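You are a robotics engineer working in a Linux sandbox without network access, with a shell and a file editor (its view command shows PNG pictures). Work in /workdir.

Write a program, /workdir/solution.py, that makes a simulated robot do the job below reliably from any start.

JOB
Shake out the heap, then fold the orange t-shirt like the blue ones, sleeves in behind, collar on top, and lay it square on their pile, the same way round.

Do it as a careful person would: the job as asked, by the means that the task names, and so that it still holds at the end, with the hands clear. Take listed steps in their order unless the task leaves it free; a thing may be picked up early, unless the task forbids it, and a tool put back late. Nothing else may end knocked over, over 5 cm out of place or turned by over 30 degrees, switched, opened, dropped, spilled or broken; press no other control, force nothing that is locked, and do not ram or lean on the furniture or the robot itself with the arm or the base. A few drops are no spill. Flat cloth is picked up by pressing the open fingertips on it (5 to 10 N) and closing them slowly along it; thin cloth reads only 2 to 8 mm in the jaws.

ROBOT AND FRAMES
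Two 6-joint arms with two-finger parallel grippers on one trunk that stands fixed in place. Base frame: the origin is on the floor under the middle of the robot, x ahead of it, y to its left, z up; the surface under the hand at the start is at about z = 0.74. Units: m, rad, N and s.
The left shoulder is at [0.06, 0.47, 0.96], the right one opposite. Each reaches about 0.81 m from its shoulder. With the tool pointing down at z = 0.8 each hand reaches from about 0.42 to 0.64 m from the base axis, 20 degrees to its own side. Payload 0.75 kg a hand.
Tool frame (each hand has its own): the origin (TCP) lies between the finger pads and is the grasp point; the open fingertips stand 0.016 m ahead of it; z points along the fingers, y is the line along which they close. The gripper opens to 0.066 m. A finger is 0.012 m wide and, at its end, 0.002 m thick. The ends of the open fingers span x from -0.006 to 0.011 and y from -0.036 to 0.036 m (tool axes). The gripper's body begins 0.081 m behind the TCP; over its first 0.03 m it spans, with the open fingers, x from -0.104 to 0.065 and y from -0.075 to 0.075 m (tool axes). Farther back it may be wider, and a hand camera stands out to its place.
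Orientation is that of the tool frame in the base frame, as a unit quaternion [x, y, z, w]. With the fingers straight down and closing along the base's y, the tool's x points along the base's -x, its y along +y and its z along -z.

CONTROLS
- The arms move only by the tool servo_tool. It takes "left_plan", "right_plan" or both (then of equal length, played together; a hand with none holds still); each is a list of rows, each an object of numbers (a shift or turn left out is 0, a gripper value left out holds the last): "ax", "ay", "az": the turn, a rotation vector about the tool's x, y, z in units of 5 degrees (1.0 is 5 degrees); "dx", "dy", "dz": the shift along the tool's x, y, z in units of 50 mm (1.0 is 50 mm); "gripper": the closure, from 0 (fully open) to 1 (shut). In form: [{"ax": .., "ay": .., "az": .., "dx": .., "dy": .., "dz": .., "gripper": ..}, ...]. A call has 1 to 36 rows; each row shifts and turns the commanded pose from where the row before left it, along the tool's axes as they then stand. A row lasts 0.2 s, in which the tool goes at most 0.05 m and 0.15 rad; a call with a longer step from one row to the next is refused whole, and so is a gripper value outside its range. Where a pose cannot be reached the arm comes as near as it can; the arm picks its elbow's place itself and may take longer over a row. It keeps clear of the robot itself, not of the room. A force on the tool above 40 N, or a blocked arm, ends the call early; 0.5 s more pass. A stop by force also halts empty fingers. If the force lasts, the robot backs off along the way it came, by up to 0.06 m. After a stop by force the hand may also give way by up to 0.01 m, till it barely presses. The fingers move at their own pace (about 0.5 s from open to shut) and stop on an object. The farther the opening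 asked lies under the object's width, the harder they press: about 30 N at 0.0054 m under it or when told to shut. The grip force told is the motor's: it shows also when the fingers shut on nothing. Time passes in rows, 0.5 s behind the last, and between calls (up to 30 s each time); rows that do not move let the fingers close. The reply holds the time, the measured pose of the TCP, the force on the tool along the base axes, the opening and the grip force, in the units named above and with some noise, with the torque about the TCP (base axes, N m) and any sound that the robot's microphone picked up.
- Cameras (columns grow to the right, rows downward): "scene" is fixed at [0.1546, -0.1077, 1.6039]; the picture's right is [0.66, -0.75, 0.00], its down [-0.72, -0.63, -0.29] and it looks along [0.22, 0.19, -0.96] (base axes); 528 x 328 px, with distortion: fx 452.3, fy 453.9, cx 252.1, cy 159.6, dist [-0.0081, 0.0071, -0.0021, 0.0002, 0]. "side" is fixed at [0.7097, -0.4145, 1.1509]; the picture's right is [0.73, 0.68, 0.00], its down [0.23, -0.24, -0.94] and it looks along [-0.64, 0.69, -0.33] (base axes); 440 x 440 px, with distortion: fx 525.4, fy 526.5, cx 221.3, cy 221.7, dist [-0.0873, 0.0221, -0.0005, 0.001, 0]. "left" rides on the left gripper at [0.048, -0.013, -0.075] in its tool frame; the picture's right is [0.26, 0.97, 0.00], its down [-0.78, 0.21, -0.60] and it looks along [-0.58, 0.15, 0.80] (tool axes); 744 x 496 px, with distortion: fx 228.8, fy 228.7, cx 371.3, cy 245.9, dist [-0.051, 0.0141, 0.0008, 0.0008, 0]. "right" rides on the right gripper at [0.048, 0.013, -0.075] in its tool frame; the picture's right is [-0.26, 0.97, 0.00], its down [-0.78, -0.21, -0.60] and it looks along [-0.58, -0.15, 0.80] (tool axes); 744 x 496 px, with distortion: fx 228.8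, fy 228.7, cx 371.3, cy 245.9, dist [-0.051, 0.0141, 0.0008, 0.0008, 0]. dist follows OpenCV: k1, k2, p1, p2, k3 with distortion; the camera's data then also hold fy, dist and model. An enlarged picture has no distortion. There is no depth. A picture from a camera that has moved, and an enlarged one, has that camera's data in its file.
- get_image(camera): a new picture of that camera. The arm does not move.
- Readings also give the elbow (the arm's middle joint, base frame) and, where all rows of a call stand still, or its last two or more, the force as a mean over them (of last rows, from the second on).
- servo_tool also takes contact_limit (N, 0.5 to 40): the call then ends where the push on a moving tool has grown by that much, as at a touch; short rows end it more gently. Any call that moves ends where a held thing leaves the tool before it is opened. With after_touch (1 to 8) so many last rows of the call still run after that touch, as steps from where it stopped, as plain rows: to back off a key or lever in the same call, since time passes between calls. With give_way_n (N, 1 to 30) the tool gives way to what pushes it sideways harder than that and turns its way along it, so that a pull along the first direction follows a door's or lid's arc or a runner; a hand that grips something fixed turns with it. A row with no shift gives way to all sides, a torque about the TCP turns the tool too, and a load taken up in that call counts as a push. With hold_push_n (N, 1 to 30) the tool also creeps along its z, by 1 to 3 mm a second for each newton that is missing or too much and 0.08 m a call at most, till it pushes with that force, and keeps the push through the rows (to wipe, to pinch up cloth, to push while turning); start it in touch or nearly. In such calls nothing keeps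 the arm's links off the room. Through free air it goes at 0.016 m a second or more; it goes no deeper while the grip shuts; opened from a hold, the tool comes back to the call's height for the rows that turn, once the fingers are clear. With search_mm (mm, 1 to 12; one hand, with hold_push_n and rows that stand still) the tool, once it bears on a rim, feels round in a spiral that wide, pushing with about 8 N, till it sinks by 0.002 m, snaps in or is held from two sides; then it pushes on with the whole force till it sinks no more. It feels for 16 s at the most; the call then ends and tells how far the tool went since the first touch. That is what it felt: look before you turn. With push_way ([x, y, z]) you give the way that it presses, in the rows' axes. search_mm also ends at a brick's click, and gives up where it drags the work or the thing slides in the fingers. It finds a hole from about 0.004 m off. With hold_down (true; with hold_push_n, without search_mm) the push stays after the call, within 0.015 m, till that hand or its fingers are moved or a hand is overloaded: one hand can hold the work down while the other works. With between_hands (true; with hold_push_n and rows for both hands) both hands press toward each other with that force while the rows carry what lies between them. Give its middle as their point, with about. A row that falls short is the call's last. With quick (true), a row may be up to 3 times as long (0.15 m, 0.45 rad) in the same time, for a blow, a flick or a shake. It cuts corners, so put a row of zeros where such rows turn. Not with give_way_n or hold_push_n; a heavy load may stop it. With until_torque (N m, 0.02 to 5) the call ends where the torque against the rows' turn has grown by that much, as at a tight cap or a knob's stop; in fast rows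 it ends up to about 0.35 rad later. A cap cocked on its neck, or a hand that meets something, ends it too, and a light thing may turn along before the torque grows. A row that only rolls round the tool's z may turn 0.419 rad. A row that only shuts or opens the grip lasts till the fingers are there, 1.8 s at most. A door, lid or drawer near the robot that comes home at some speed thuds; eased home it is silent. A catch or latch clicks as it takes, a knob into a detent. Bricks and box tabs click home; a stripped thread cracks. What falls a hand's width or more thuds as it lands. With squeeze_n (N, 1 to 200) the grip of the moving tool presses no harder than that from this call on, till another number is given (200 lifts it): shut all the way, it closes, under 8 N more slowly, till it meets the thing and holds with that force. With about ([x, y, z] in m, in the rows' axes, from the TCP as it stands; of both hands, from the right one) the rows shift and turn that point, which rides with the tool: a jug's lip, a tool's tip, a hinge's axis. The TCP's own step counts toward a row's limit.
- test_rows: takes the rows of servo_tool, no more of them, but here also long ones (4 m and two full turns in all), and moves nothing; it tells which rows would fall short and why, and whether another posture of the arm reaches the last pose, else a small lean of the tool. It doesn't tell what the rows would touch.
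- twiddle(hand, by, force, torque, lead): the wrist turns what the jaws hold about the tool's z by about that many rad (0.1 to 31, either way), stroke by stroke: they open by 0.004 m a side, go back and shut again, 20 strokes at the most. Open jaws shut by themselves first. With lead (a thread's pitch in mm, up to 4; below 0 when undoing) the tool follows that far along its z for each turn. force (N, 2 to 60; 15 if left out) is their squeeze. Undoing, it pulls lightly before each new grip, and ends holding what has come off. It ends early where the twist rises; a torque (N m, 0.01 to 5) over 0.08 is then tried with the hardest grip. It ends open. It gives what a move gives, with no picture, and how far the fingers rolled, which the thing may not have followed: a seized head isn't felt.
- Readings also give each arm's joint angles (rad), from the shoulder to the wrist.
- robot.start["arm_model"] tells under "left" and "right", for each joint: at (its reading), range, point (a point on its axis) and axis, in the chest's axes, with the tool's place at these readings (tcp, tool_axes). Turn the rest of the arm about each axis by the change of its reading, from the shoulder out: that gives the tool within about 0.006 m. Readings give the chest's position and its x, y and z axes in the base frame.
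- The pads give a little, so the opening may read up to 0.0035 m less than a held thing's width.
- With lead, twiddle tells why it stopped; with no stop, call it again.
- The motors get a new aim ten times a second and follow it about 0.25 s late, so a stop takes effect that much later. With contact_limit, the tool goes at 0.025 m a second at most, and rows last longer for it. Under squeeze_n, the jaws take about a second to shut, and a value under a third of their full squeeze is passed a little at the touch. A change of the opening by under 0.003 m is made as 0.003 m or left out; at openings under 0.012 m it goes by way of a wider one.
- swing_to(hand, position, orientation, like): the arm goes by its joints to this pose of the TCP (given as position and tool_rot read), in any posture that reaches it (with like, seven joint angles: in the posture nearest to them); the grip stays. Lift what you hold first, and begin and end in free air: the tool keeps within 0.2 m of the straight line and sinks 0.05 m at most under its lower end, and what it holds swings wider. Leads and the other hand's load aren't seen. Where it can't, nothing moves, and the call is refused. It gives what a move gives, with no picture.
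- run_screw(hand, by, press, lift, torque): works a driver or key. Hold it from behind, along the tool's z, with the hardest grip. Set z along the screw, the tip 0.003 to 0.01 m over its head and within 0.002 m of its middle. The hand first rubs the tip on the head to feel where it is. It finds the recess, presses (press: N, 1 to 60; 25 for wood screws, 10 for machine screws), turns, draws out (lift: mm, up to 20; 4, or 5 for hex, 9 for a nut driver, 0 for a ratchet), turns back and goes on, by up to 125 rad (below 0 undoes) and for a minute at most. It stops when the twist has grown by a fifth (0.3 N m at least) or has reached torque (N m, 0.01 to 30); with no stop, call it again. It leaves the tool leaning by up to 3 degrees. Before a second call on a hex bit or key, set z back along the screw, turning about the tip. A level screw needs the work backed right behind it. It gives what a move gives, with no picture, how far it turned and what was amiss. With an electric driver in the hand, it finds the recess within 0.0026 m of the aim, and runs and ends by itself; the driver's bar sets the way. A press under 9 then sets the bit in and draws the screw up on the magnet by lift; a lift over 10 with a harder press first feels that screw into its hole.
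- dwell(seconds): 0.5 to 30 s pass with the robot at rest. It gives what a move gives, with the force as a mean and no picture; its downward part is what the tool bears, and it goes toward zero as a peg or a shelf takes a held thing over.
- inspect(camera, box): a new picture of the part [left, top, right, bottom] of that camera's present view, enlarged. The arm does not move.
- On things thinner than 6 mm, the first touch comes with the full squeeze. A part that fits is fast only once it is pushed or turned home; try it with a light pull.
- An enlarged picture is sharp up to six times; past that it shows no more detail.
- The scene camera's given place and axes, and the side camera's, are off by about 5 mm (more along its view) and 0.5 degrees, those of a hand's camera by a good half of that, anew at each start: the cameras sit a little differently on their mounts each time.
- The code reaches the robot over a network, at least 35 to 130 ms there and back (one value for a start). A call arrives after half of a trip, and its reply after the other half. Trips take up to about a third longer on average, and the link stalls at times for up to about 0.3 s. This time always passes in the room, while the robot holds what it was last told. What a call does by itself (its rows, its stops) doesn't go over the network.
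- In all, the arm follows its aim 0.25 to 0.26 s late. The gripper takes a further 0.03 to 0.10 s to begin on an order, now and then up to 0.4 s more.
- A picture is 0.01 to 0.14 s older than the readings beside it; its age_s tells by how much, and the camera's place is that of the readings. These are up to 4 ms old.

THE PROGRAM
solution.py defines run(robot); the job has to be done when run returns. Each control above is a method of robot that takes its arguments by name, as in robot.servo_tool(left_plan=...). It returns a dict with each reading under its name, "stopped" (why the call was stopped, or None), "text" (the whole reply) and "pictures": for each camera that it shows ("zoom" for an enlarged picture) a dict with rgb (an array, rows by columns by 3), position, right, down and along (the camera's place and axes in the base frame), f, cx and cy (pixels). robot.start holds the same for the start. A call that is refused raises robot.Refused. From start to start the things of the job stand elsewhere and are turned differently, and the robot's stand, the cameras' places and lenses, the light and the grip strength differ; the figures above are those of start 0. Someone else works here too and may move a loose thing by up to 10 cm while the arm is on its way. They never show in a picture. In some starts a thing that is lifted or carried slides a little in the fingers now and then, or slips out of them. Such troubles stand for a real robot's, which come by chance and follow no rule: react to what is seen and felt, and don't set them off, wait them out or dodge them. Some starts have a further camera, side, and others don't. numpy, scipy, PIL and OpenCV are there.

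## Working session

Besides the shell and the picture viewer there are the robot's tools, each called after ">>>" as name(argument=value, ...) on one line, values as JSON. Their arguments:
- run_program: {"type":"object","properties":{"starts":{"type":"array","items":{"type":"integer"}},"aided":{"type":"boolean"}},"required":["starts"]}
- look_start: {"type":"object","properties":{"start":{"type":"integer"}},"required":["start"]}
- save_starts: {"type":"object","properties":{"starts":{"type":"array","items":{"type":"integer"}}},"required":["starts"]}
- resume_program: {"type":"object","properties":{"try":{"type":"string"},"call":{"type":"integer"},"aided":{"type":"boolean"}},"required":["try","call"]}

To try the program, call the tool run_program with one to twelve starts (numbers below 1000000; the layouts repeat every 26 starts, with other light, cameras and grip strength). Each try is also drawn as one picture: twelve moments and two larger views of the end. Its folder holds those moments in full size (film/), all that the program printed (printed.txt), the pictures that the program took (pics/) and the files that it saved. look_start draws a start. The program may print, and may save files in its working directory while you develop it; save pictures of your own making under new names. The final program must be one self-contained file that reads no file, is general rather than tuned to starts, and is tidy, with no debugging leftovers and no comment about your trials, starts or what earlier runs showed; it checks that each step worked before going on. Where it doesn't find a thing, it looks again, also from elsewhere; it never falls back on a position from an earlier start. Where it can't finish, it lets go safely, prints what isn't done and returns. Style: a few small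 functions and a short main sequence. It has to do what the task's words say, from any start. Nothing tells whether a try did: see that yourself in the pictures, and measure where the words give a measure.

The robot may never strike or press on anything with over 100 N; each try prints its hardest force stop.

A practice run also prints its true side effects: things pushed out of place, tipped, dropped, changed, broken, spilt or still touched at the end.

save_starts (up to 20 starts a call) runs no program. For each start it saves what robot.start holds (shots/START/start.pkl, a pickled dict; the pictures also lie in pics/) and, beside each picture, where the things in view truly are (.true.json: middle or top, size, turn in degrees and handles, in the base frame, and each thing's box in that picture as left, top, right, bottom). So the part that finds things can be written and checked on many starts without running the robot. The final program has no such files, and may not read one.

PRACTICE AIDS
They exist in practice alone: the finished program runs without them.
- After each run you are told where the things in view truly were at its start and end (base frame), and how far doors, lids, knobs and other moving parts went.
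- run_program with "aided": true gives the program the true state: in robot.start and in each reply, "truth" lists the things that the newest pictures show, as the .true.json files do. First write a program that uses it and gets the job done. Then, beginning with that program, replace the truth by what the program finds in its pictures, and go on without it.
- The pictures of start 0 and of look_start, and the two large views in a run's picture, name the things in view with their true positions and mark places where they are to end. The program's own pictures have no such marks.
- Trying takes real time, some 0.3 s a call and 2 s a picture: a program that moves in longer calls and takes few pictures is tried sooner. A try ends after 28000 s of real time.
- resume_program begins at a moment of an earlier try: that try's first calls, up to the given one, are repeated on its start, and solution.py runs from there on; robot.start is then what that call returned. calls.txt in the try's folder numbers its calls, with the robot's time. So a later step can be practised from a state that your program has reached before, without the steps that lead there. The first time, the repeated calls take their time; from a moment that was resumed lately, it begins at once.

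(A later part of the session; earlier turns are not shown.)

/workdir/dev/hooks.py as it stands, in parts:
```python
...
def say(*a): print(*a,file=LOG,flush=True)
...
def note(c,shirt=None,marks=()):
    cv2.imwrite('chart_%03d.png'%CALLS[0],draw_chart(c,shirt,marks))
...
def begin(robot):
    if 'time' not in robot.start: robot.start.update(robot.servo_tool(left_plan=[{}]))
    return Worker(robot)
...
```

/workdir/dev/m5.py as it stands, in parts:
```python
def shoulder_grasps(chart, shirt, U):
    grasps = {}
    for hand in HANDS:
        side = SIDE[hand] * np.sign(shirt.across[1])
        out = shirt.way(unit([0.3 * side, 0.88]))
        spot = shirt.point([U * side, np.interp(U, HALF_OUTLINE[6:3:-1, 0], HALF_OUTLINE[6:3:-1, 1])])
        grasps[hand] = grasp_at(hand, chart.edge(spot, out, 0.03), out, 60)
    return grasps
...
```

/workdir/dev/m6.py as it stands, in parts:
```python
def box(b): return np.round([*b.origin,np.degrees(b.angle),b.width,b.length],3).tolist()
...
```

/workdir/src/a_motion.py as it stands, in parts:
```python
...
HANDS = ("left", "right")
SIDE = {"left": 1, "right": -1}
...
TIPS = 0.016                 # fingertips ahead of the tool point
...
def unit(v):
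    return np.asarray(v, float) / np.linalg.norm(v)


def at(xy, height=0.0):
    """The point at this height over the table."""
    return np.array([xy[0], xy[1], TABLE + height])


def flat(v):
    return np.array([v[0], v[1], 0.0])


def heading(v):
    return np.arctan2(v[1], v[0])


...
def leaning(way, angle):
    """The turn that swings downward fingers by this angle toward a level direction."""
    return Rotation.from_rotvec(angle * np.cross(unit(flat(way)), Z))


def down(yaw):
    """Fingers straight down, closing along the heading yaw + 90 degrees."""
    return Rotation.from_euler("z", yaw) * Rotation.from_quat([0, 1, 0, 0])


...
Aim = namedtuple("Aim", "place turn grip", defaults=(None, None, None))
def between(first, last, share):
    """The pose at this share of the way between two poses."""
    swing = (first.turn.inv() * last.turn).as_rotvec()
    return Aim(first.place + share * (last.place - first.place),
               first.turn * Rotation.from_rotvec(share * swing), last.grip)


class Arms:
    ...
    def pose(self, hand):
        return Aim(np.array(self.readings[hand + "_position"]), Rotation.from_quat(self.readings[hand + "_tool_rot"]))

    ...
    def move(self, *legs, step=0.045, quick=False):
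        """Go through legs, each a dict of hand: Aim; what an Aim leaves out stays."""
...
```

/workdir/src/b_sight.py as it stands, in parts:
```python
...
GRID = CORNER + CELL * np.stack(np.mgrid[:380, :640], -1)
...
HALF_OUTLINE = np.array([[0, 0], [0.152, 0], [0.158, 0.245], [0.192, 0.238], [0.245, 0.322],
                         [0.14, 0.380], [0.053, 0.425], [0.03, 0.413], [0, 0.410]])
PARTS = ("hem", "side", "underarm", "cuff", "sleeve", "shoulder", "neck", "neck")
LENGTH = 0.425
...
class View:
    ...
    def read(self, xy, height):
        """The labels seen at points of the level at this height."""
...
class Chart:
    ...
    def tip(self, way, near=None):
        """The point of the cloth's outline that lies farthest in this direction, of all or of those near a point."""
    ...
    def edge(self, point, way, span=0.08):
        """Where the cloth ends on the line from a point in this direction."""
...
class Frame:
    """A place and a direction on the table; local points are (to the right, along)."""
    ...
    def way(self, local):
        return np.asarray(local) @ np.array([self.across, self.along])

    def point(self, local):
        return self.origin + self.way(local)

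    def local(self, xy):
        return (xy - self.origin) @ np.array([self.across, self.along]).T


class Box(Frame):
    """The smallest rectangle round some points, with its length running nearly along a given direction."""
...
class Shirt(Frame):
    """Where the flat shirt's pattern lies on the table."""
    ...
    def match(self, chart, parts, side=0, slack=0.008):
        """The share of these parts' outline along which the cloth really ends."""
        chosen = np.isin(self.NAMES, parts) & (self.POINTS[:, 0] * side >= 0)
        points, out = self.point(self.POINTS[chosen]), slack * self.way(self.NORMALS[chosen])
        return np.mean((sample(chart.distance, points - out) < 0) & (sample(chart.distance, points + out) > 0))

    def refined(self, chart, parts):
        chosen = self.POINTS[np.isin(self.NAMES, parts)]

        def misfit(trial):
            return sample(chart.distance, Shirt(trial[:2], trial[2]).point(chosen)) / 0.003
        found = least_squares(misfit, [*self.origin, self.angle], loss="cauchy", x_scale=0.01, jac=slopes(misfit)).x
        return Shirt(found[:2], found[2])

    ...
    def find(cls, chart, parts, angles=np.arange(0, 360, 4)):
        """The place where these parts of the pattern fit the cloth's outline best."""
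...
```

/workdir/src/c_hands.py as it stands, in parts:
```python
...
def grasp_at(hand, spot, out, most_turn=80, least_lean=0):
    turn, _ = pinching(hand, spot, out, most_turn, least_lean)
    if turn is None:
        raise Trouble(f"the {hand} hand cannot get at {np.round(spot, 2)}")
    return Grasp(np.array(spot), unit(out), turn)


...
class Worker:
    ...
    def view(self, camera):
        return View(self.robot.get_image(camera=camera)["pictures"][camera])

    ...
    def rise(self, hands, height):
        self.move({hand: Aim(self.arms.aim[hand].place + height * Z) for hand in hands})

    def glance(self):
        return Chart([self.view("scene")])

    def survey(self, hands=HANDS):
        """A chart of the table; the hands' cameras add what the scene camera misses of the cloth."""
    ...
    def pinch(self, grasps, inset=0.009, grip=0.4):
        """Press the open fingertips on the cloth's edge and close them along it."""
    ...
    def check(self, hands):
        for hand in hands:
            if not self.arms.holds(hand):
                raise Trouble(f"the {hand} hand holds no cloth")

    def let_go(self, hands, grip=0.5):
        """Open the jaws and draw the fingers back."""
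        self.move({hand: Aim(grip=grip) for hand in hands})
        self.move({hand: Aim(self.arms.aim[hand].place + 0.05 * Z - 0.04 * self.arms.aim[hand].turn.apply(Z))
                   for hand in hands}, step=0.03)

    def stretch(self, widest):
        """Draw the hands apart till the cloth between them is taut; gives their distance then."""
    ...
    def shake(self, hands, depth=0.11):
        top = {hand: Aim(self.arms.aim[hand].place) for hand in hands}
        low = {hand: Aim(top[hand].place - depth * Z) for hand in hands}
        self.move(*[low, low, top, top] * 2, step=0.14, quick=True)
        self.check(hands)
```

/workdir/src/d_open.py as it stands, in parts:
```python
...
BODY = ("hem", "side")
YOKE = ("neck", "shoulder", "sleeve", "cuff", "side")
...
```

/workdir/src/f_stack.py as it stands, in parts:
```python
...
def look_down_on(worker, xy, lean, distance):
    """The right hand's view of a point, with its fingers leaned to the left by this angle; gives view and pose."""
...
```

View /workdir/t.png

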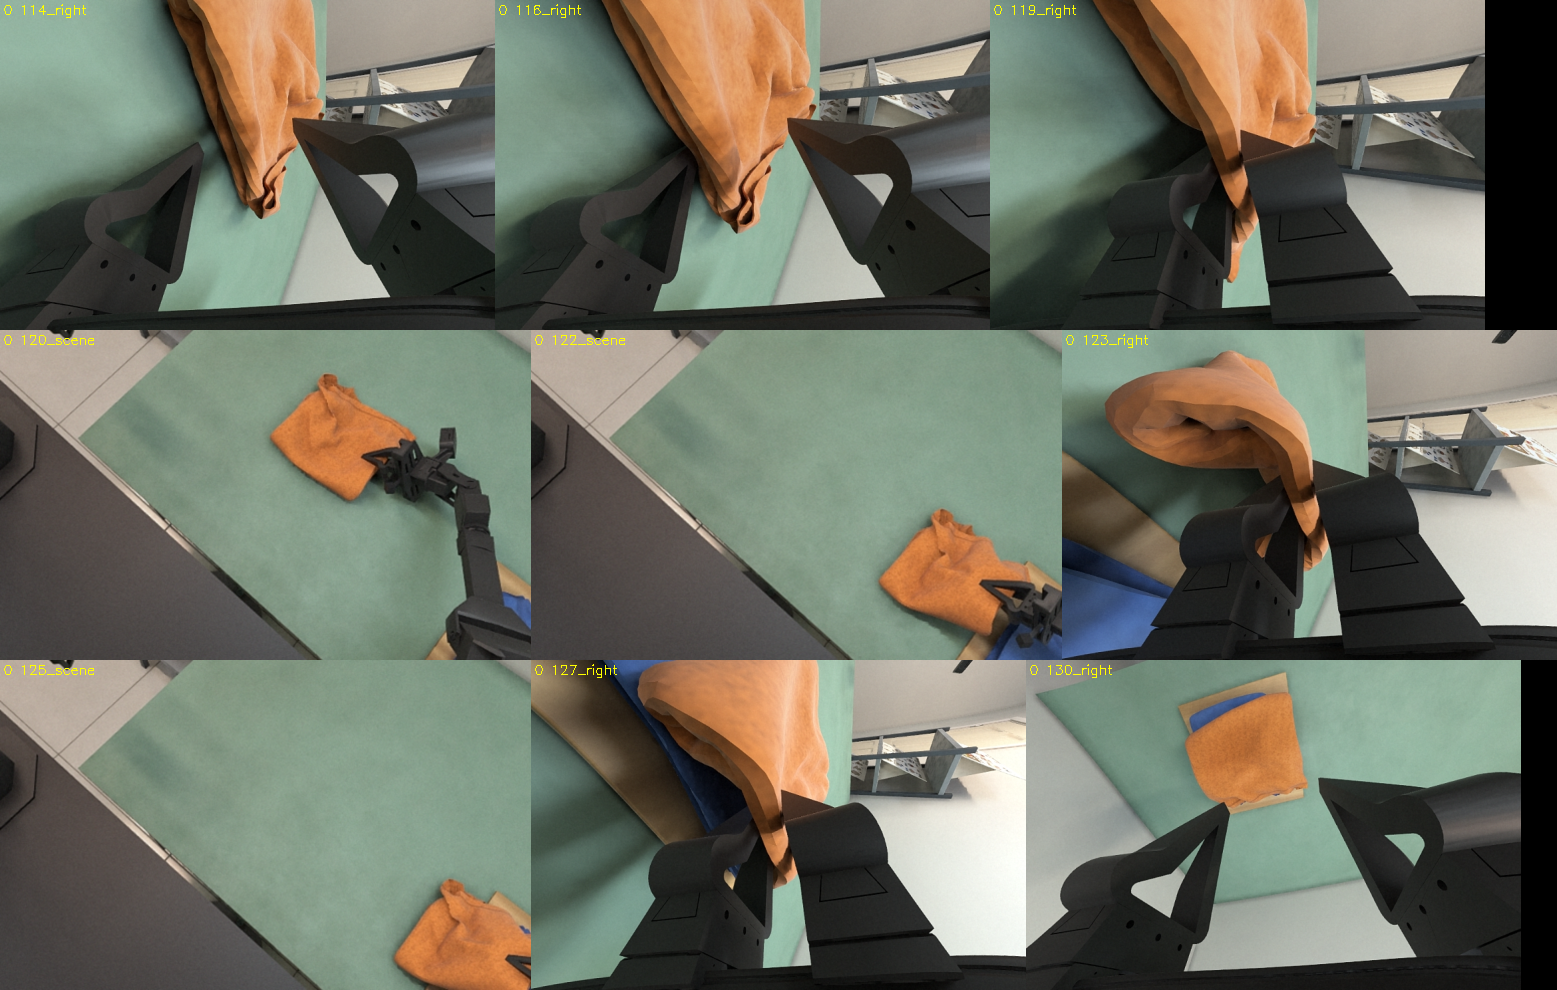

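```bash
cd /workdir && cat dev/m5.py && cat dev/draw.py && cat > dev/n1.py <<'E'
def held_at(worker, places, turns):
    return {hand: Aim(places[hand] - TIPS * turns[hand].apply(Z), turns[hand]) for hand in places}


def side_lay(w, chart, shirt, u=0.19, axis=0.45):
    v = np.interp(u, HALF_OUTLINE[6:3:-1, 0], HALF_OUTLINE[6:3:-1, 1])
    up, down_ = shirt.way(unit([1, 2])), shirt.way(unit([1, -1]))
    grasps = {"left": grasp_at("left", chart.edge(shirt.point([u, v]), up, 0.04), up, 50),
              "right": grasp_at("right", chart.tip(down_, shirt.point(HALF_OUTLINE[1])), down_)}
    w.pinch(grasps, inset=0.011)
    w.rise(HANDS, 0.08)
    extra = u - 0.152
    def leg(x, h, up=0.0):
        return {"left": Aim(at([x + extra * (1 - up), -0.05 + width / 2], h + extra * up), down(-0.3)),
                "right": Aim(at([x, -0.05 - width / 2], h), down(0.3))}
    width = 0.29
    w.move(leg(0.42, 0.45, 1))
    width = w.stretch(0.42) - 0.008
    say('width', width)
    w.shake(HANDS, 0.05)
    w.glance()
    end = axis + 0.152 - 0.02
    w.move(leg(0.23, 0.43, 1), leg(0.23, 0.39, 1), leg(0.29, 0.32, 1), leg(end - 0.12, 0.11, 0.5), leg(end - 0.04, 0.05), leg(end, 0.025), step=0.04)
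    w.let_go(HANDS)


def tuck(w, chart, shirt, side, half, drag=0.0):
    grasps = {}
    for hand in HANDS:
        top = SIDE[hand] * shirt.along[1] > 0
        out = shirt.along * (1 if top else -1)
        grasps[hand] = grasp_at(hand, chart.edge(shirt.point([side * half, 0.40 if top else 0]), out, 0.05), out, 40)
    w.pinch(grasps)
    start = {hand: w.arms.pose(hand).place + TIPS * grasps[hand].turn.apply(Z) for hand in HANDS}
    def leg(inward, h):
        return {hand: Aim(at(start[hand][:2] - side * inward * shirt.across + 0.004 * grasps[hand].out, h) - TIPS * grasps[hand].turn.apply(Z)) for hand in HANDS}
    w.move(leg(0.01, 0.06), leg(0.06, 0.125), leg(0.14, 0.16), step=0.03)
    w.check(HANDS)
    w.view('scene'); w.view('left')
    w.move(leg(0.135, 0.14), leg(0.09, 0.078), leg(0.04, 0.033), leg(-drag, 0.012), step=0.025)
    w.check(HANDS)
    w.let_go(HANDS)


def run(robot):
    w=begin(robot); w.near_edge=0.195
    try:
        chart=w.survey(); shirt=Shirt.find(chart,YOKE); note(chart,shirt)
        side_lay(w,chart,shirt)
        chart=w.survey(); shirt=Shirt.find(chart,PARTS); note(chart,shirt); say('shirt',shirt.origin,np.degrees(shirt.angle),shirt.match(chart,BODY),shirt.match(chart,('neck','shoulder')))
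        tuck(w,chart,shirt,1,0.09,0.01)
        chart=w.survey(); shirt=shirt.refined(chart,('hem','neck')); note(chart,shirt)
    except Trouble as e: say('TROUBLE',e)
E
./mk dev/n1.py
```

```text
def shoulder_grasps(chart, shirt, U):
    grasps = {}
    for hand in HANDS:
        side = SIDE[hand] * np.sign(shirt.across[1])
        out = shirt.way(unit([0.3 * side, 0.88]))
        spot = shirt.point([U * side, np.interp(U, HALF_OUTLINE[6:3:-1, 0], HALF_OUTLINE[6:3:-1, 1])])
        grasps[hand] = grasp_at(hand, chart.edge(spot, out, 0.03), out, 60)
    return grasps
def run(robot):
    w=begin(robot); w.near_edge=0.195
    def pic(): robot.get_image(camera='side')
    chart=w.survey(); shirt=Shirt.find(chart,YOKE)
    U=0.15
    g=shoulder_grasps(chart,shirt,U); w.pinch(g)
    def both2(x,h,width,lean=0): return {hand: Aim(at([x, SIDE[hand] * width / 2], h), leaning(X,lean)*down(-SIDE[hand]*np.pi/2)) for hand in HANDS}
    w.rise(HANDS,0.08)
    w.move(both2(0.46,0.46,2*U-0.04,0.5)); pic()
    width=w.stretch(0.4)-0.008; w.shake(HANDS,0.05); pic()
    end=0.30
    w.move(both2(end+0.40,0.42,width,0.5),both2(end+0.36,0.35,width,0.5),both2(end+0.15,0.13,width,0.5),both2(end+0.05,0.06,width,0.5),both2(end,0.025,width,0.5),step=0.04); pic()
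    w.let_go(HANDS); w.survey()
def draw_chart(chart,shirt=None,marks=(),box=(0.15,0.85,-0.45,0.45)):
    pal=np.array([[0,0,0],[90,130,90],[110,170,210],[40,130,240],[200,80,40],[255,255,255]],'u1')
    im=pal[chart.labels]; im[chart.cloth&~np.isin(chart.labels,(ORANGE,BLUE,WHITE))]=(120,0,120)
    im[rim(chart.cloth,chart.table,7)]=(0,0,160)
    c=lambda p: tuple(np.round((np.asarray(p)[:2]-CORNER)/CELL).astype(int)[::-1].tolist())
    if shirt is not None:
        for p in shirt.point(Shirt.POINTS): cv2.circle(im,c(p),0,(255,255,0),-1)
    for p in marks: cv2.circle(im,c(p),3,(255,0,255),1)
    (j0,i0),(j1,i1)=c((box[0],box[2])),c((box[1],box[3]))
    return im[i0:i1,j0:j1][::-1,::-1].copy()
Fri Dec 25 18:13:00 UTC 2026
```

>>> resume_program(try="runs/023_start0", call=42)

```text
start 0: the program ran to its end; ended at 108 s after 34 calls; force stops 0; side effects: none; picture: runs/030_start0/film.png
truly, at the start (base frame, m): orange t-shirt middle [0.346, -0.042, 0.774], its own corners (two of the hem, then the upper outer ends) [[0.277, -0.037, 0.742], [0.333, -0.042, 0.741], [0.367, -0.138, 0.741], [0.293, 0.044, 0.745]], the middle of its top edge [0.437, -0.055, 0.742], 21% lying open
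truly, at the end (base frame, m): orange t-shirt middle [0.438, -0.015, 0.747], its own corners (two of the hem, then the upper outer ends) [[0.355, -0.236, 0.742], [0.502, -0.227, 0.742], [0.487, 0.083, 0.741], [0.227, 0.074, 0.753]], the middle of its top edge [0.46, 0.176, 0.742], 72% lying open; folded blue t-shirt middle [0.413, -0.508, 0.779], turned -89.0 degrees; folded blue t-shirt middle [0.423, -0.504, 0.758], turned -91.0 degrees; pile board middle [0.418, -0.503, 0.744], turned -90.0 degrees
```

```bash
cd /workdir && ./show 9 3 340
```

```text
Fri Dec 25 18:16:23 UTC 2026
runs/030_start0 76 108.5 s get_image
1 [retire<survey] t=64.3 l:[0.441, 0.362, 1.152] e=[1, 2, 2] o=65.9 
  survey: area 0.090 print True blind 0 cam {'left': [2.4, 0.4, 0.0], 'right': [0.0, 0.0, 0.0]} real 2
4 [pinch<side_lay] t=66.6 l:[0.486, 0.007, 0.883] e=[-6, -3, 4] o=40.2 r:[0.268, -0.204, 0.893] e=[3, 2, 7] o=40.2 
5 [pinch<side_lay] t=67.7 l:[0.498, -0.001, 0.8] e=[2, 1, 3] o=40.2 r:[0.271, -0.202, 0.807] e=[5, 4, 6] o=40.2 
  edge shift left 7 spot [ 0.516 -0.028] lean 30 off 0
  edge shift right 2 spot [ 0.265 -0.218] lean 0 off 0
8 [pinch<side_lay] t=69.4 l:[0.514, -0.025, 0.764] e=[7, -3, 15] o=40.2 r:[0.268, -0.207, 0.757] e=[8, 6, 10] o=39.4 
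9 [shut<pinch] t=71.0 l:[0.512, -0.029, 0.763] e=[4, -7, 9] o=2.3 r:[0.268, -0.206, 0.757] e=[8, 7, 5] o=2.7 
10 [rise<side_lay] t=72.0 l:[0.504, -0.024, 0.818] e=[-4, -2, -16] o=2.3 r:[0.26, -0.215, 0.828] e=[1, -2, -4] o=2.3 
11 [side_lay<run] t=74.8 l:[0.42, 0.088, 1.222] e=[0, -7, -6] o=2.3 r:[0.42, -0.188, 1.182] e=[0, 7, -8] o=2.3 
12 [stretch<side_lay] t=75.5 l:[0.418, 0.099, 1.228] e=[-2, -8, -2] o=2.3 r:[0.422, -0.2, 1.185] e=[2, 7, -3] o=2.3 
13 [stretch<side_lay] t=76.3 l:[0.416, 0.108, 1.228] e=[-4, -12, -3] o=2.3 r:[0.419, -0.21, 1.184] e=[-1, 11, -3] o=2.3 
width 0.31352250310048285
14 [shake<side_lay] t=78.5 l:[0.412, 0.111, 1.235] e=[-8, -9, 3] o=2.3 r:[0.415, -0.212, 1.188] e=[-5, 9, 1] o=2.3 
16 [side_lay<run] t=83.7 l:[0.62, 0.098, 0.773] e=[0, -9, 8] o=2.3 r:[0.58, -0.198, 0.767] e=[-1, 9, 2] o=2.3 
17 [let_go<side_lay] t=89.3 l:[0.621, 0.097, 0.77] e=[1, -10, 5] o=33.1 r:[0.583, -0.197, 0.768] e=[1, 10, 3] o=33.5 
18 [let_go<side_lay] t=90.4 l:[0.607, 0.106, 0.842] e=[0, -9, -9] o=33.1 r:[0.578, -0.199, 0.84] e=[-4, 7, -15] o=33.5 
19 [retire<survey] t=92.2 l:[0.445, 0.358, 1.147] e=[5, -2, -3] o=65.9 r:[0.443, -0.358, 1.143] e=[3, 2, -7] o=65.9 
  survey: area 0.130 print True blind 0 cam {'left': [2.4, 0.4, 0.0], 'right': [0.0, 0.0, 0.0]} real 108
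shirt [ 0.44614463 -0.23530513] 90.98132418334681 0.5230769230769231 0.76
21 [pinch<tuck] t=94.2 l:[0.527, 0.151, 0.89] e=[-2, -3, 4] o=40.2 r:[0.533, -0.217, 0.888] e=[-3, 4, 2] o=40.2 
22 [pinch<tuck] t=95.3 l:[0.534, 0.147, 0.812] e=[4, -7, 11] o=40.2 r:[0.54, -0.214, 0.81] e=[4, 7, 9] o=40.2 
  edge shift left -6 spot [0.529 0.163] lean 0 off 0
  edge shift right 10 spot [ 0.536 -0.23 ] lean 0 off 0
25 [pinch<tuck] t=97.1 l:[0.532, 0.148, 0.759] e=[6, -7, 12] o=39.8 r:[0.537, -0.229, 0.757] e=[6, 9, 10] o=39.8 
26 [shut<pinch] t=99.1 l:[0.53, 0.147, 0.759] e=[5, -8, 7] o=3.1 r:[0.536, -0.228, 0.757] e=[5, 10, 5] o=2.3 
27 [tuck<run] t=101.5 l:[0.392, 0.144, 0.914] e=[2, -5, -2] o=3.1 r:[0.399, -0.231, 0.914] e=[3, 3, -2] o=2.3 
30 [tuck<run] t=104.5 l:[0.54, 0.144, 0.775] e=[0, -7, 7] o=2.7 r:[0.545, -0.223, 0.771] e=[-1, 8, 3] o=2.3 
31 [let_go<tuck] t=105.5 l:[0.54, 0.144, 0.775] e=[1, -8, 7] o=32.8 r:[0.546, -0.223, 0.77] e=[-1, 8, 2] o=33.1 
32 [let_go<tuck] t=106.7 l:[0.538, 0.146, 0.847] e=[-2, -5, -11] o=32.8 r:[0.543, -0.225, 0.844] e=[-4, 7, -14] o=33.1 
33 [retire<survey] t=108.4 l:[0.443, 0.358, 1.148] e=[3, -2, -2] o=65.9 r:[0.443, -0.359, 1.142] e=[3, 1, -7] o=65.9 
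  survey: area 0.106 print True blind 0 cam {'left': [2.4, 0.4, 0.0], 'right': [0.0, 0.0, 0.0]} real 158
```

View /workdir/t.png

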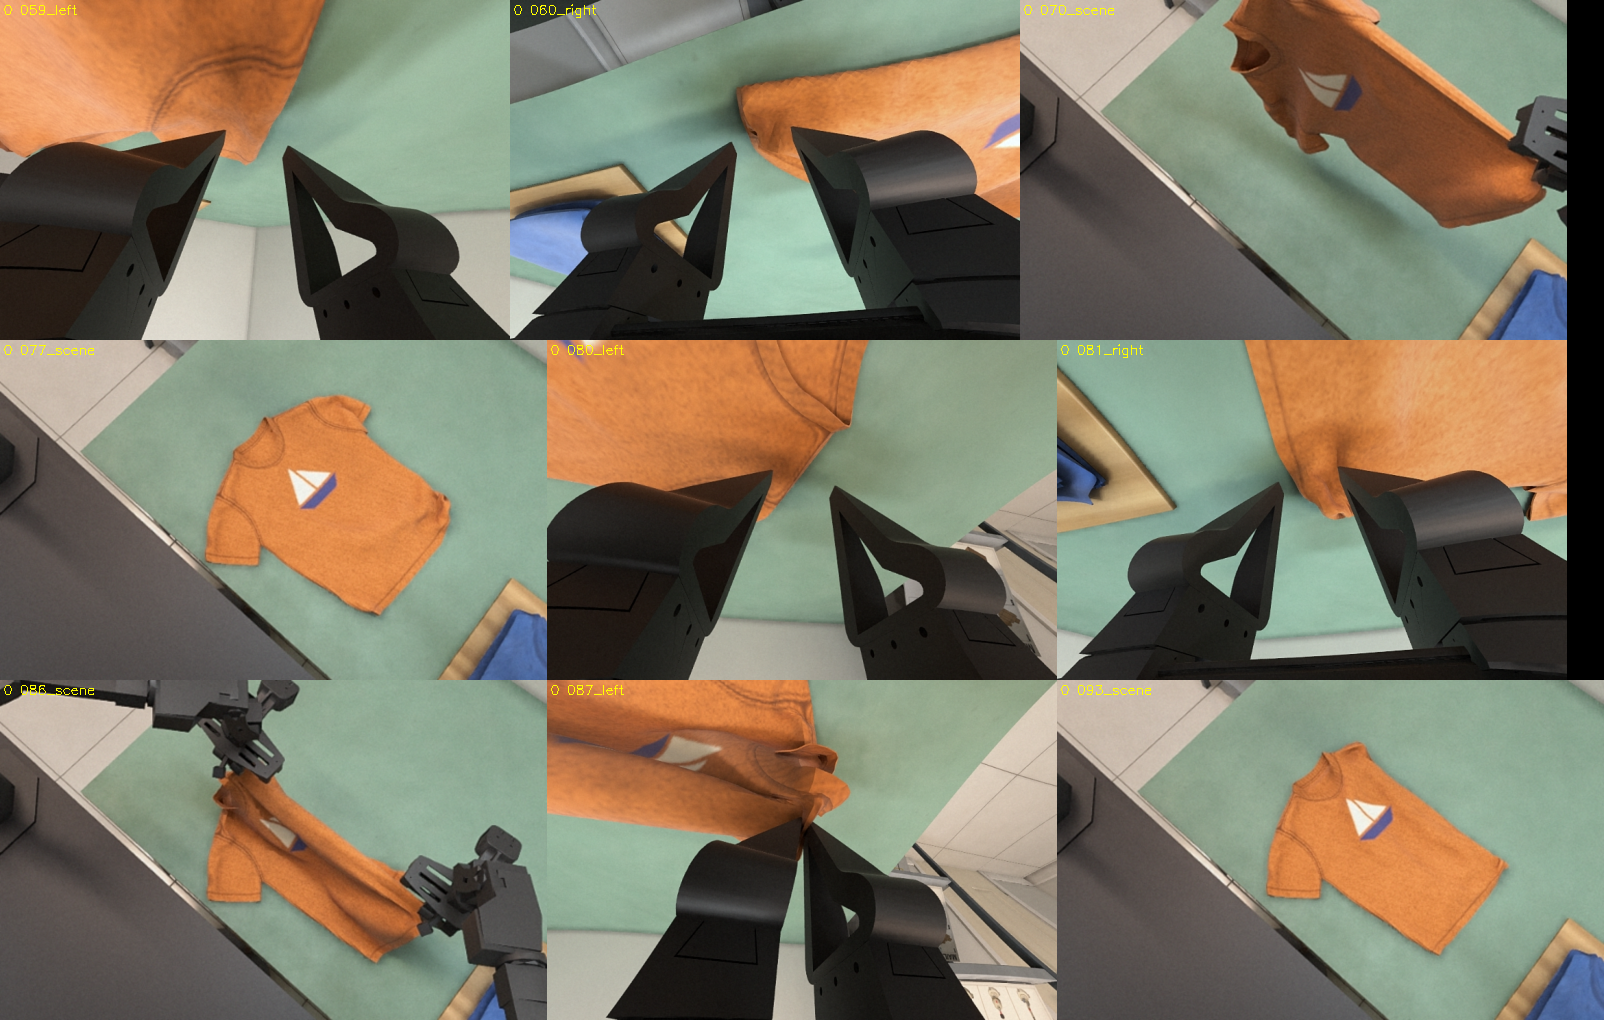

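```bash
cd /workdir && python3 - <<'E'
s=open('dev/n1.py').read()
s=s[:s.index('def run(robot)')]
open('dev/n0.py','w').write(s)
E
cat > dev/n2.py <<'E'
def profile(chart, shirt):
    for side in (1,-1):
        say('  profile',side,[round(1000*abs(shirt.local(chart.edge(shirt.point([side*0.1,v]),side*shirt.across,0.2))[0])) for v in np.arange(0.02,0.40,0.04)])

def fold_under(w, chart, shirt, length):
    grasps={}
    v=LENGTH-length
    for hand in HANDS:
        side=-SIDE[hand]
        out=side*shirt.across
        grasps[hand]=grasp_at(hand,chart.edge(shirt.point([side*0.095,v]),out,0.05),out,40)
    w.pinch(grasps,inset=0.011)
    tips={hand:w.arms.pose(hand).place+TIPS*grasps[hand].turn.apply(Z) for hand in HANDS}
    mid=sum(tips.values())[:2]/2; gap=np.linalg.norm(tips['left']-tips['right']); say('gap',gap)
    def leg(xy,h,share):
        R=Rotation.from_euler('z',-share*shirt.angle)
        out={}
        for hand in HANDS:
            turn=leaning(-SIDE[hand]*Y,0.15*share)*R*down(heading(-grasps[hand].turn.apply(X)))
            turn=between(Aim(Z,R*grasps[hand].turn),Aim(Z,turn),share).turn
            out[hand]=Aim(at(np.array(xy)+R.apply(flat(grasps[hand].out))[:2]*(gap/2+0.003),h)-TIPS*turn.apply(Z),turn)
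        return out
    w.move(leg(mid+0.01*shirt.along,0.08,0),leg(mid+0.05*shirt.along,0.17,0.1),leg(mid+0.06*shirt.along+[0.02,0],0.235,0.3),step=0.03)
    w.view('scene'); w.view('side')
    w.move(leg([0.55,0],0.245,0.7),leg([0.59,-0.03],0.235,1),step=0.03)
    w.check(HANDS); w.view('side')
    w.move(leg([0.57,-0.03],0.20,1),leg([0.44,-0.03],0.08,1),leg([0.38,-0.03],0.035,1),leg([0.34,-0.03],0.016,1),step=0.025)
    w.let_go(HANDS)

def run(robot):
    w=begin(robot); w.near_edge=0.195
    try:
        chart=w.survey(); shirt=Shirt([0.446,-0.235],np.pi/2).refined(chart,('hem','neck')); note(chart,shirt); say(shirt.origin,np.degrees(shirt.angle)); profile(chart,shirt)
        shirt=Shirt([0.446,-0.235],np.radians(91)); profile(chart,shirt)
        tuck(w,chart,shirt,-1,0.085,0.0)
        chart=w.survey(); note(chart,shirt); profile(chart,shirt); say('STRIP',box(Box(GRID[chart.cloth],np.pi/2)))
        fold_under(w,chart,shirt,0.222)
        chart=w.survey(); say('PACKET',box(Box(GRID[chart.cloth],0)))
        look_down_on(w,GRID[chart.cloth].mean(0),0.5,0.25)
    except Trouble as e: say('TROUBLE',e)
E
./mk dev/n0.py dev/n2.py
```

```text
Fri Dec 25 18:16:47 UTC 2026
```

>>> resume_program(try="runs/030_start0", call=76)

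```text
start 0: the program crashed; ended at 124 s after 16 calls; force stops 0; side effects: none; picture: runs/031_start0/film.png
truly, at the start (base frame, m): orange t-shirt middle [0.346, -0.042, 0.774], its own corners (two of the hem, then the upper outer ends) [[0.277, -0.037, 0.742], [0.333, -0.042, 0.741], [0.367, -0.138, 0.741], [0.293, 0.044, 0.745]], the middle of its top edge [0.437, -0.055, 0.742], 21% lying open
truly, at the end (base frame, m): orange t-shirt middle [0.451, -0.01, 0.749], its own corners (two of the hem, then the upper outer ends) [[0.372, -0.233, 0.742], [0.499, -0.223, 0.742], [0.486, 0.084, 0.741], [0.361, 0.04, 0.741]], the middle of its top edge [0.462, 0.187, 0.742], 63% lying open; folded blue t-shirt middle [0.413, -0.508, 0.779], turned -89.0 degrees; folded blue t-shirt middle [0.423, -0.504, 0.758], turned -91.0 degrees; pile board middle [0.418, -0.503, 0.744], turned -90.0 degrees
Traceback (most recent call last):
  File "solution.py", line 971, in run
    chart=w.survey(); note(chart,shirt); profile(chart,shirt); say('STRIP',box(Box(GRID[chart.cloth],np.pi/2)))
                                                                           ^^^
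NameError: name 'box' is not defined. Did you mean: 'Box'?
```

```bash
cd /workdir && tail -3 dev/hooks.py; cat >> dev/hooks.py <<'E'
def box(b): return np.round([*b.origin,np.degrees(b.angle),b.width,b.length],3).tolist()
def profile(chart, shirt):
    for side in (1,-1):
        try: say('  profile',side,[round(1000*abs(shirt.local(chart.edge(shirt.point([side*0.1,v]),side*shirt.across,0.2))[0])) for v in np.arange(0.02,0.40,0.04)])
        except Trouble: say('  profile fails')
E
./show 6 3 340; tail -2 runs/031_start0/calls.txt
python3 - <<'E'
s=open('dev/n2.py').read()
s=s[s.index('def fold_under'):s.index('def run(robot)')]
open('dev/n3.py','w').write(s+'''
def run(robot):
    w=begin(robot); w.near_edge=0.195
    try:
        chart=w.survey(); shirt=Shirt([0.446,-0.235],np.radians(91)); profile(chart,shirt); say('STRIP',box(Box(GRID[chart.cloth],np.pi/2)))
        fold_under(w,chart,shirt,0.222)
        chart=w.survey(); say('PACKET',box(Box(GRID[chart.cloth],0)))
        look_down_on(w,GRID[chart.cloth].mean(0),0.5,0.25)
    except Trouble as e: say('TROUBLE',e)
''')
E
./mk dev/n0.py dev/n3.py
```

```text
def _g(s):
    c=_gl(s); note(c); return c
Worker.glance=_g
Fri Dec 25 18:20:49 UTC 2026
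runs/031_start0 92 124.2 s get_image
1 [retire<survey] t=109.5 r:[0.44, -0.359, 1.151] e=[-1, 1, 1] o=65.9 
  survey: area 0.107 print True blind 0 cam {'left': [0.0, 0.0, 0.0], 'right': [0.0, 0.0, 0.0]} real 154
[ 0.45417444 -0.23287684] 90.21323215973362
  profile 1 [104, 102, 99, 100, 102, 102, 100, 100, 105, 120]
  profile -1 [120, 126, 130, 136, 142, 142, 203, 234, 201, 132]
  profile 1 [113, 111, 109, 110, 113, 114, 112, 113, 118, 134]
  profile -1 [109, 116, 120, 127, 129, 130, 189, 218, 192, 133]
3 [pinch<tuck] t=111.0 l:[0.354, 0.156, 0.894] e=[-1, 2, 8] o=39.8 r:[0.365, -0.22, 0.9] e=[4, 1, 14] o=40.2 
4 [pinch<tuck] t=112.1 l:[0.36, 0.15, 0.812] e=[6, -4, 11] o=39.8 r:[0.369, -0.218, 0.814] e=[8, 3, 13] o=40.2 
  edge shift left -9 spot [0.354 0.162] lean 0 off 0
  edge shift right 5 spot [ 0.361 -0.23 ] lean 0 off 0
7 [pinch<tuck] t=113.8 l:[0.361, 0.148, 0.759] e=[13, -1, 12] o=39.8 r:[0.363, -0.224, 0.759] e=[10, 6, 12] o=40.2 
8 [shut<pinch] t=115.3 l:[0.36, 0.148, 0.759] e=[11, 0, 7] o=6.2 r:[0.361, -0.225, 0.759] e=[9, 5, 7] o=2.0 
9 [tuck<run] t=117.7 l:[0.499, 0.151, 0.923] e=[-1, -4, 7] o=3.1 r:[0.501, -0.223, 0.927] e=[0, 4, 11] o=2.0 
12 [tuck<run] t=120.5 l:[0.368, 0.152, 0.768] e=[8, 1, 0] o=3.1 r:[0.37, -0.226, 0.773] e=[9, 3, 5] o=2.0 
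13 [let_go<tuck] t=121.5 l:[0.368, 0.153, 0.768] e=[8, 1, 0] o=33.1 r:[0.369, -0.227, 0.772] e=[8, 2, 4] o=33.1 
14 [let_go<tuck] t=122.6 l:[0.364, 0.156, 0.854] e=[5, 4, -4] o=33.1 r:[0.363, -0.231, 0.858] e=[2, -2, 0] o=33.1 
15 [retire<survey] t=124.2 l:[0.44, 0.364, 1.154] e=[0, 4, 4] o=65.9 r:[0.436, -0.36, 1.156] e=[-4, 0, 6] o=65.9 
  survey: area 0.094 print True blind 0 cam {'left': [0.0, 0.0, 0.0], 'right': [0.0, 0.0, 0.0]} real 195
  profile 1 [110, 108, 114, 115, 113, 114, 114, 113, 118, 131]
  profile -1 [101, 103, 104, 105, 112, 115, 117, 114, 111, 108]
91 124.2 s servo_tool
92 124.2 s get_image
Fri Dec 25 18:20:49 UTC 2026
```

View /workdir/t.png

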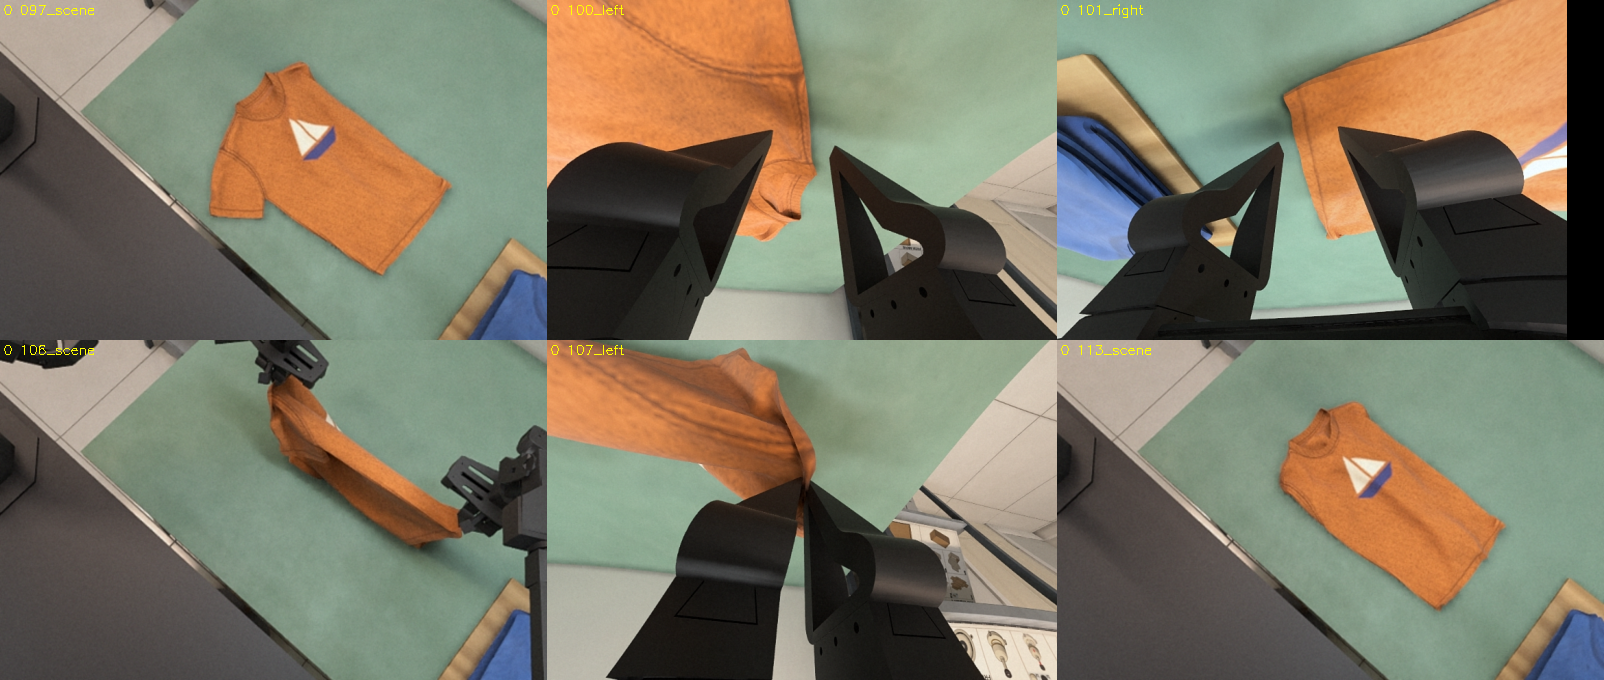

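>>> resume_program(try="runs/031_start0", call=92)

```text
start 0: the program ran to its end; ended at 148 s after 21 calls; force stops 0; side effects: none; picture: runs/032_start0/film.png
truly, at the start (base frame, m): orange t-shirt middle [0.346, -0.042, 0.774], its own corners (two of the hem, then the upper outer ends) [[0.277, -0.037, 0.742], [0.333, -0.042, 0.741], [0.367, -0.138, 0.741], [0.293, 0.044, 0.745]], the middle of its top edge [0.437, -0.055, 0.742], 21% lying open
truly, at the end (base frame, m): orange t-shirt middle [0.427, -0.031, 0.753], its own corners (two of the hem, then the upper outer ends) [[0.446, 0.094, 0.747], [0.468, -0.147, 0.742], [0.455, -0.127, 0.744], [0.428, 0.079, 0.748]], the middle of its top edge [0.555, -0.029, 0.742], 45% lying open; folded blue t-shirt middle [0.413, -0.508, 0.779], turned -89.0 degrees; folded blue t-shirt middle [0.423, -0.504, 0.758], turned -91.0 degrees; pile board middle [0.418, -0.503, 0.744], turned -90.0 degrees
```

```bash
cd /workdir && ./show 9 3 340
```

```text
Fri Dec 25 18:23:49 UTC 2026
runs/032_start0 113 147.6 s get_image
1 [retire<survey] t=125.3 l:[0.441, 0.36, 1.151] e=[1, 0, 1] o=65.9 r:[0.44, -0.358, 1.151] e=[0, 2, 1] o=65.9 
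  survey: area 0.094 print True blind 0 cam {'left': [0.0, 0.0, 0.0], 'right': [0.0, 0.0, 0.0]} real 45
  profile 1 [110, 108, 114, 115, 113, 114, 114, 113, 118, 131]
  profile -1 [101, 103, 104, 105, 112, 115, 117, 114, 111, 108]
STRIP [0.444, -0.018, 87.997, 0.243, 0.437]
3 [pinch<fold_under] t=127.2 l:[0.331, -0.032, 0.883] e=[-7, 2, -3] o=40.2 r:[0.535, -0.079, 0.879] e=[-2, -3, 2] o=40.2 
4 [pinch<fold_under] t=128.4 l:[0.333, -0.036, 0.804] e=[-4, -2, 3] o=40.2 r:[0.54, -0.066, 0.797] e=[1, -3, 2] o=40.2 
  edge shift left -2 spot [ 0.326 -0.034] lean 0 off 0
  edge shift right 9 spot [ 0.555 -0.03 ] lean 33 off 10
7 [pinch<fold_under] t=130.1 l:[0.342, -0.036, 0.757] e=[-2, -4, 10] o=39.8 r:[0.557, -0.038, 0.758] e=[6, -2, 9] o=40.2 
8 [shut<pinch] t=131.6 l:[0.346, -0.035, 0.758] e=[3, -4, 6] o=3.1 r:[0.555, -0.035, 0.759] e=[4, 1, 5] o=2.3 
gap 0.21018622822725572
9 [fold_under<run] t=134.2 l:[0.371, 0.076, 0.978] e=[-2, -2, -13] o=3.1 r:[0.564, -0.019, 0.975] e=[0, 5, -15] o=2.3 
12 [fold_under<run] t=137.4 l:[0.586, 0.072, 0.993] e=[-4, -8, 2] o=3.1 r:[0.592, -0.135, 0.979] e=[2, 6, -12] o=2.3 
14 [fold_under<run] t=141.5 l:[0.341, 0.081, 0.767] e=[1, 0, -5] o=2.7 r:[0.346, -0.14, 0.772] e=[6, 1, 0] o=2.3 
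15 [let_go<fold_under] t=142.4 l:[0.34, 0.082, 0.767] e=[1, 2, -5] o=32.8 r:[0.345, -0.141, 0.771] e=[5, 0, -1] o=33.5 
16 [let_go<fold_under] t=143.6 l:[0.335, 0.088, 0.85] e=[-5, 2, -11] o=32.8 r:[0.337, -0.148, 0.855] e=[-3, -2, -7] o=33.5 
17 [retire<survey] t=145.4 l:[0.439, 0.356, 1.15] e=[-1, -4, 0] o=65.9 r:[0.44, -0.36, 1.151] e=[1, 0, 1] o=65.9 
  survey: area 0.065 print True blind 0 cam {'left': [0.0, 0.0, 0.0], 'right': [0.0, 0.0, 0.0]} real 126
PACKET [0.434, -0.017, -2.862, 0.323, 0.26]
19 [look_down_on<run] t=146.8 r:[0.415, -0.15, 0.978] e=[3, 0, 9] o=65.9 
20 [look_down_on<run] t=147.6 r:[0.416, -0.15, 0.976] e=[4, 1, 7] o=65.9 
```

View /workdir/t.png

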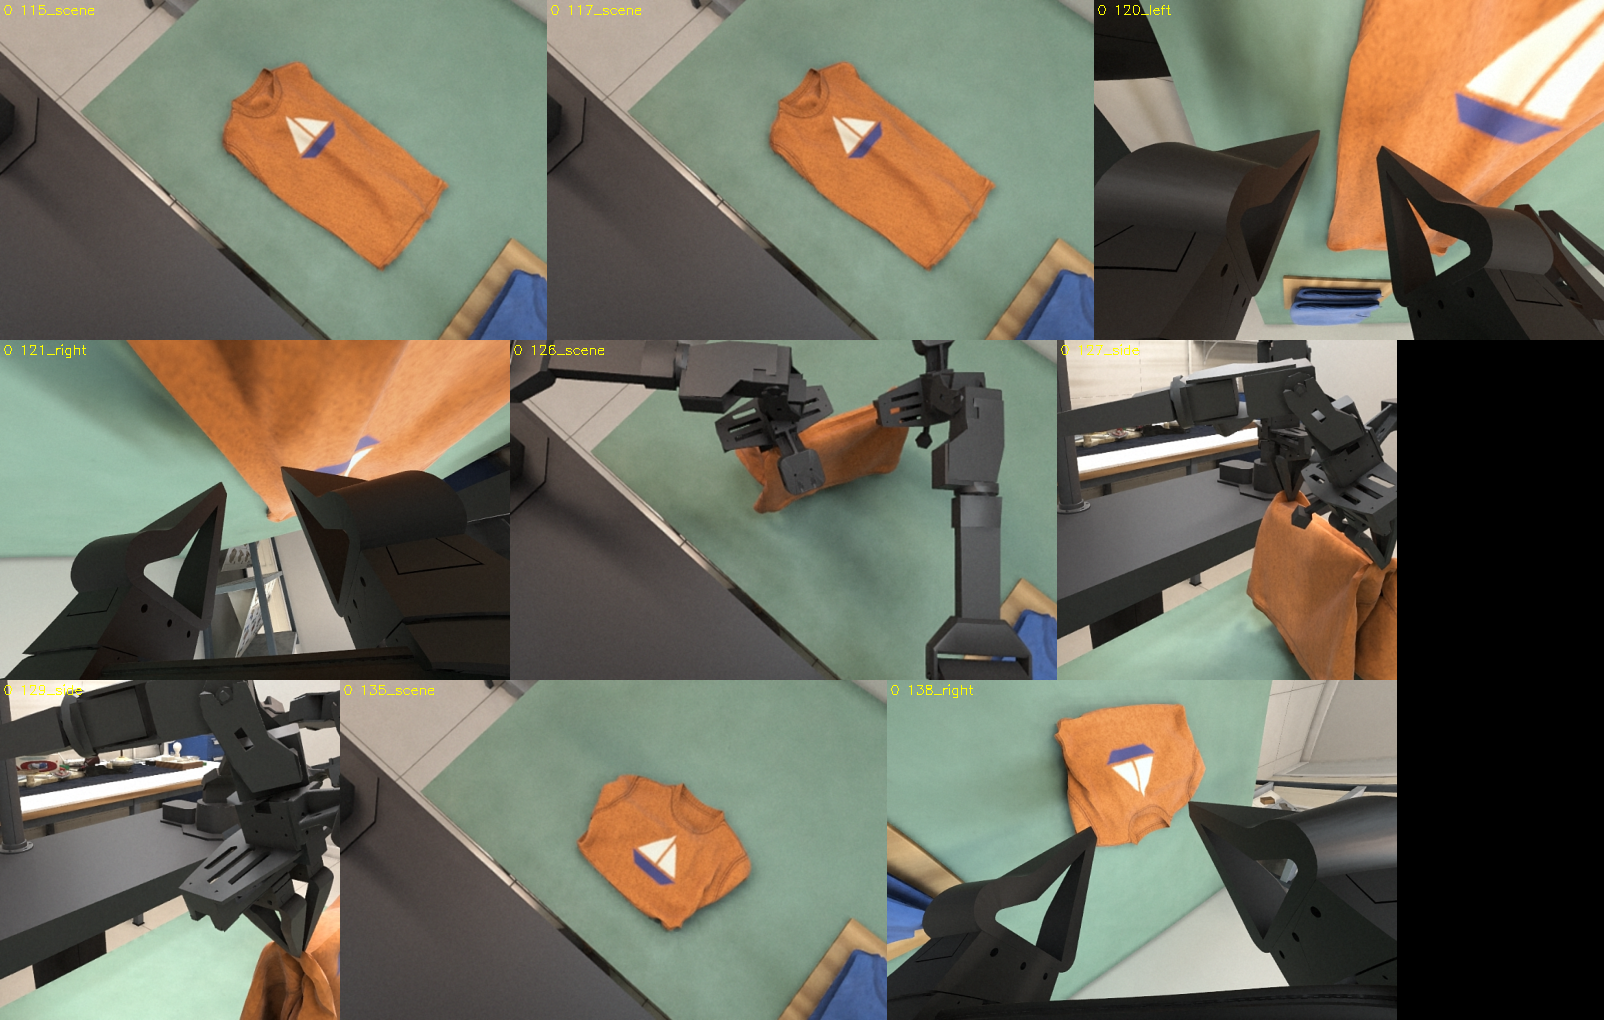

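```bash
cd /workdir && sed -n 58,64p runs/030_start0/calls.txt && cat > dev/n4.py <<'E'
def tips(w,hand):
    p=w.arms.pose(hand); return p.place+TIPS*p.turn.apply(Z)

def fold_first(w, chart, shirt, half, target):
    """target: Frame of the face-down shirt"""
    side=1
    grasps = {}; V={}
    for hand in HANDS:
        top = SIDE[hand] * shirt.along[1] > 0
        out = shirt.along * (1 if top else -1)
        grasps[hand] = grasp_at(hand, chart.edge(shirt.point([side * half, 0.40 if top else 0]), out, 0.05), out, 40)
    w.pinch(grasps)
    gap=w.arms.gap(); V={'left':0.205+gap/2+0.006,'right':0.205-gap/2-0.006}
    start = {hand: tips(w,hand) for hand in HANDS}
    def leg(u,h):
        turn=Rotation.from_euler('z',target.angle-shirt.angle)
        return {hand: Aim(at(target.point([u,V[hand]]),h)-TIPS*(turn*grasps[hand].turn).apply(Z),turn*grasps[hand].turn) for hand in HANDS}
    def first(inward,h):
        return {hand: Aim(at(start[hand][:2] - side * inward * shirt.across, h) - TIPS * grasps[hand].turn.apply(Z)) for hand in HANDS}
    w.move(first(0.01,0.07),first(0.06,0.2),leg(0.12,0.35),leg(0.27,0.35),step=0.04)
    w.check(HANDS); w.view('side'); w.view('scene')
    w.move(leg(0.25,0.30),leg(0.06,0.12),leg(-0.03,0.05),leg(-half,0.018),step=0.035)
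    w.check(HANDS)
    w.let_go(HANDS)

def fold_second(w, chart, shirt, half):
    side=1
    up=shirt.way(unit([1,1])); dn=shirt.way([1,0])
    grasps={'left':grasp_at('left',chart.edge(shirt.point([0.215,0.337]),up,0.04),up,50),
            'right':grasp_at('right',chart.edge(shirt.point([0.152,0.018]),dn,0.04),dn,50)}
    w.pinch(grasps)
    start={hand:tips(w,hand) for hand in HANDS}
    legs=[]
    for share in np.linspace(0,1,9)[1:]:
        leg={}
        for hand in HANDS:
            reach=shirt.local(start[hand][:2])[0]-half
            turn=leaning(shirt.across,0.3*share)*grasps[hand].turn
            tip=at(start[hand][:2]-shirt.across*reach*(1-np.cos(np.pi*share)),0.95*reach*np.sin(np.pi*share)+0.018*share)
            leg[hand]=Aim(tip-TIPS*turn.apply(Z),turn)
        legs.append(leg)
    w.move(*legs)
    w.check(HANDS)
    w.let_go(HANDS)

def run(robot):
    w=begin(robot); w.near_edge=0.195
    try:
        chart=w.survey(); shirt=Shirt.find(chart,PARTS).refined(chart,('hem','neck','shoulder')); note(chart,shirt); say(shirt.origin,np.degrees(shirt.angle)); profile(chart,shirt)
        target=Frame([0.49,-0.24],np.radians(103))
        fold_first(w,chart,shirt,0.075,target)
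        chart=w.survey(); shirt=Shirt(target.origin,target.angle).refined(chart,('hem','neck','shoulder')); note(chart,shirt); say(shirt.origin,np.degrees(shirt.angle)); profile(chart,shirt)
        fold_second(w,chart,shirt,0.09)
        chart=w.survey(); note(chart,shirt); profile(chart,shirt); say('STRIP',box(Box(GRID[chart.cloth],np.pi/2)))
    except Trouble as e: say('TROUBLE',e)
E
./mk dev/n4.py
```

```text
58 83.7 s servo_tool
59 89.3 s servo_tool
60 90.4 s servo_tool
61 92.2 s servo_tool
62 92.3 s get_image
63 94.2 s servo_tool
64 95.3 s servo_tool
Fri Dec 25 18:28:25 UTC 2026
```

>>> resume_program(try="runs/030_start0", call=61)

```text
start 0: the program ran to its end; ended at 100 s after 8 calls; force stops 0; side effects: try tee is still touched; picture: runs/033_start0/film.png
truly, at the start (base frame, m): orange t-shirt middle [0.346, -0.042, 0.774], its own corners (two of the hem, then the upper outer ends) [[0.277, -0.037, 0.742], [0.333, -0.042, 0.741], [0.367, -0.138, 0.741], [0.293, 0.044, 0.745]], the middle of its top edge [0.437, -0.055, 0.742], 21% lying open
truly, at the end (base frame, m): orange t-shirt middle [0.451, -0.021, 0.745], its own corners (two of the hem, then the upper outer ends) [[0.34, -0.236, 0.742], [0.591, -0.2, 0.745], [0.659, 0.044, 0.743], [0.213, 0.072, 0.753]], the middle of its top edge [0.45, 0.172, 0.744], 88% lying open; folded blue t-shirt middle [0.423, -0.504, 0.758], turned -91.0 degrees; pile board middle [0.418, -0.503, 0.744], turned -90.0 degrees; folded blue t-shirt middle [0.413, -0.508, 0.779], turned -89.0 degrees
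```

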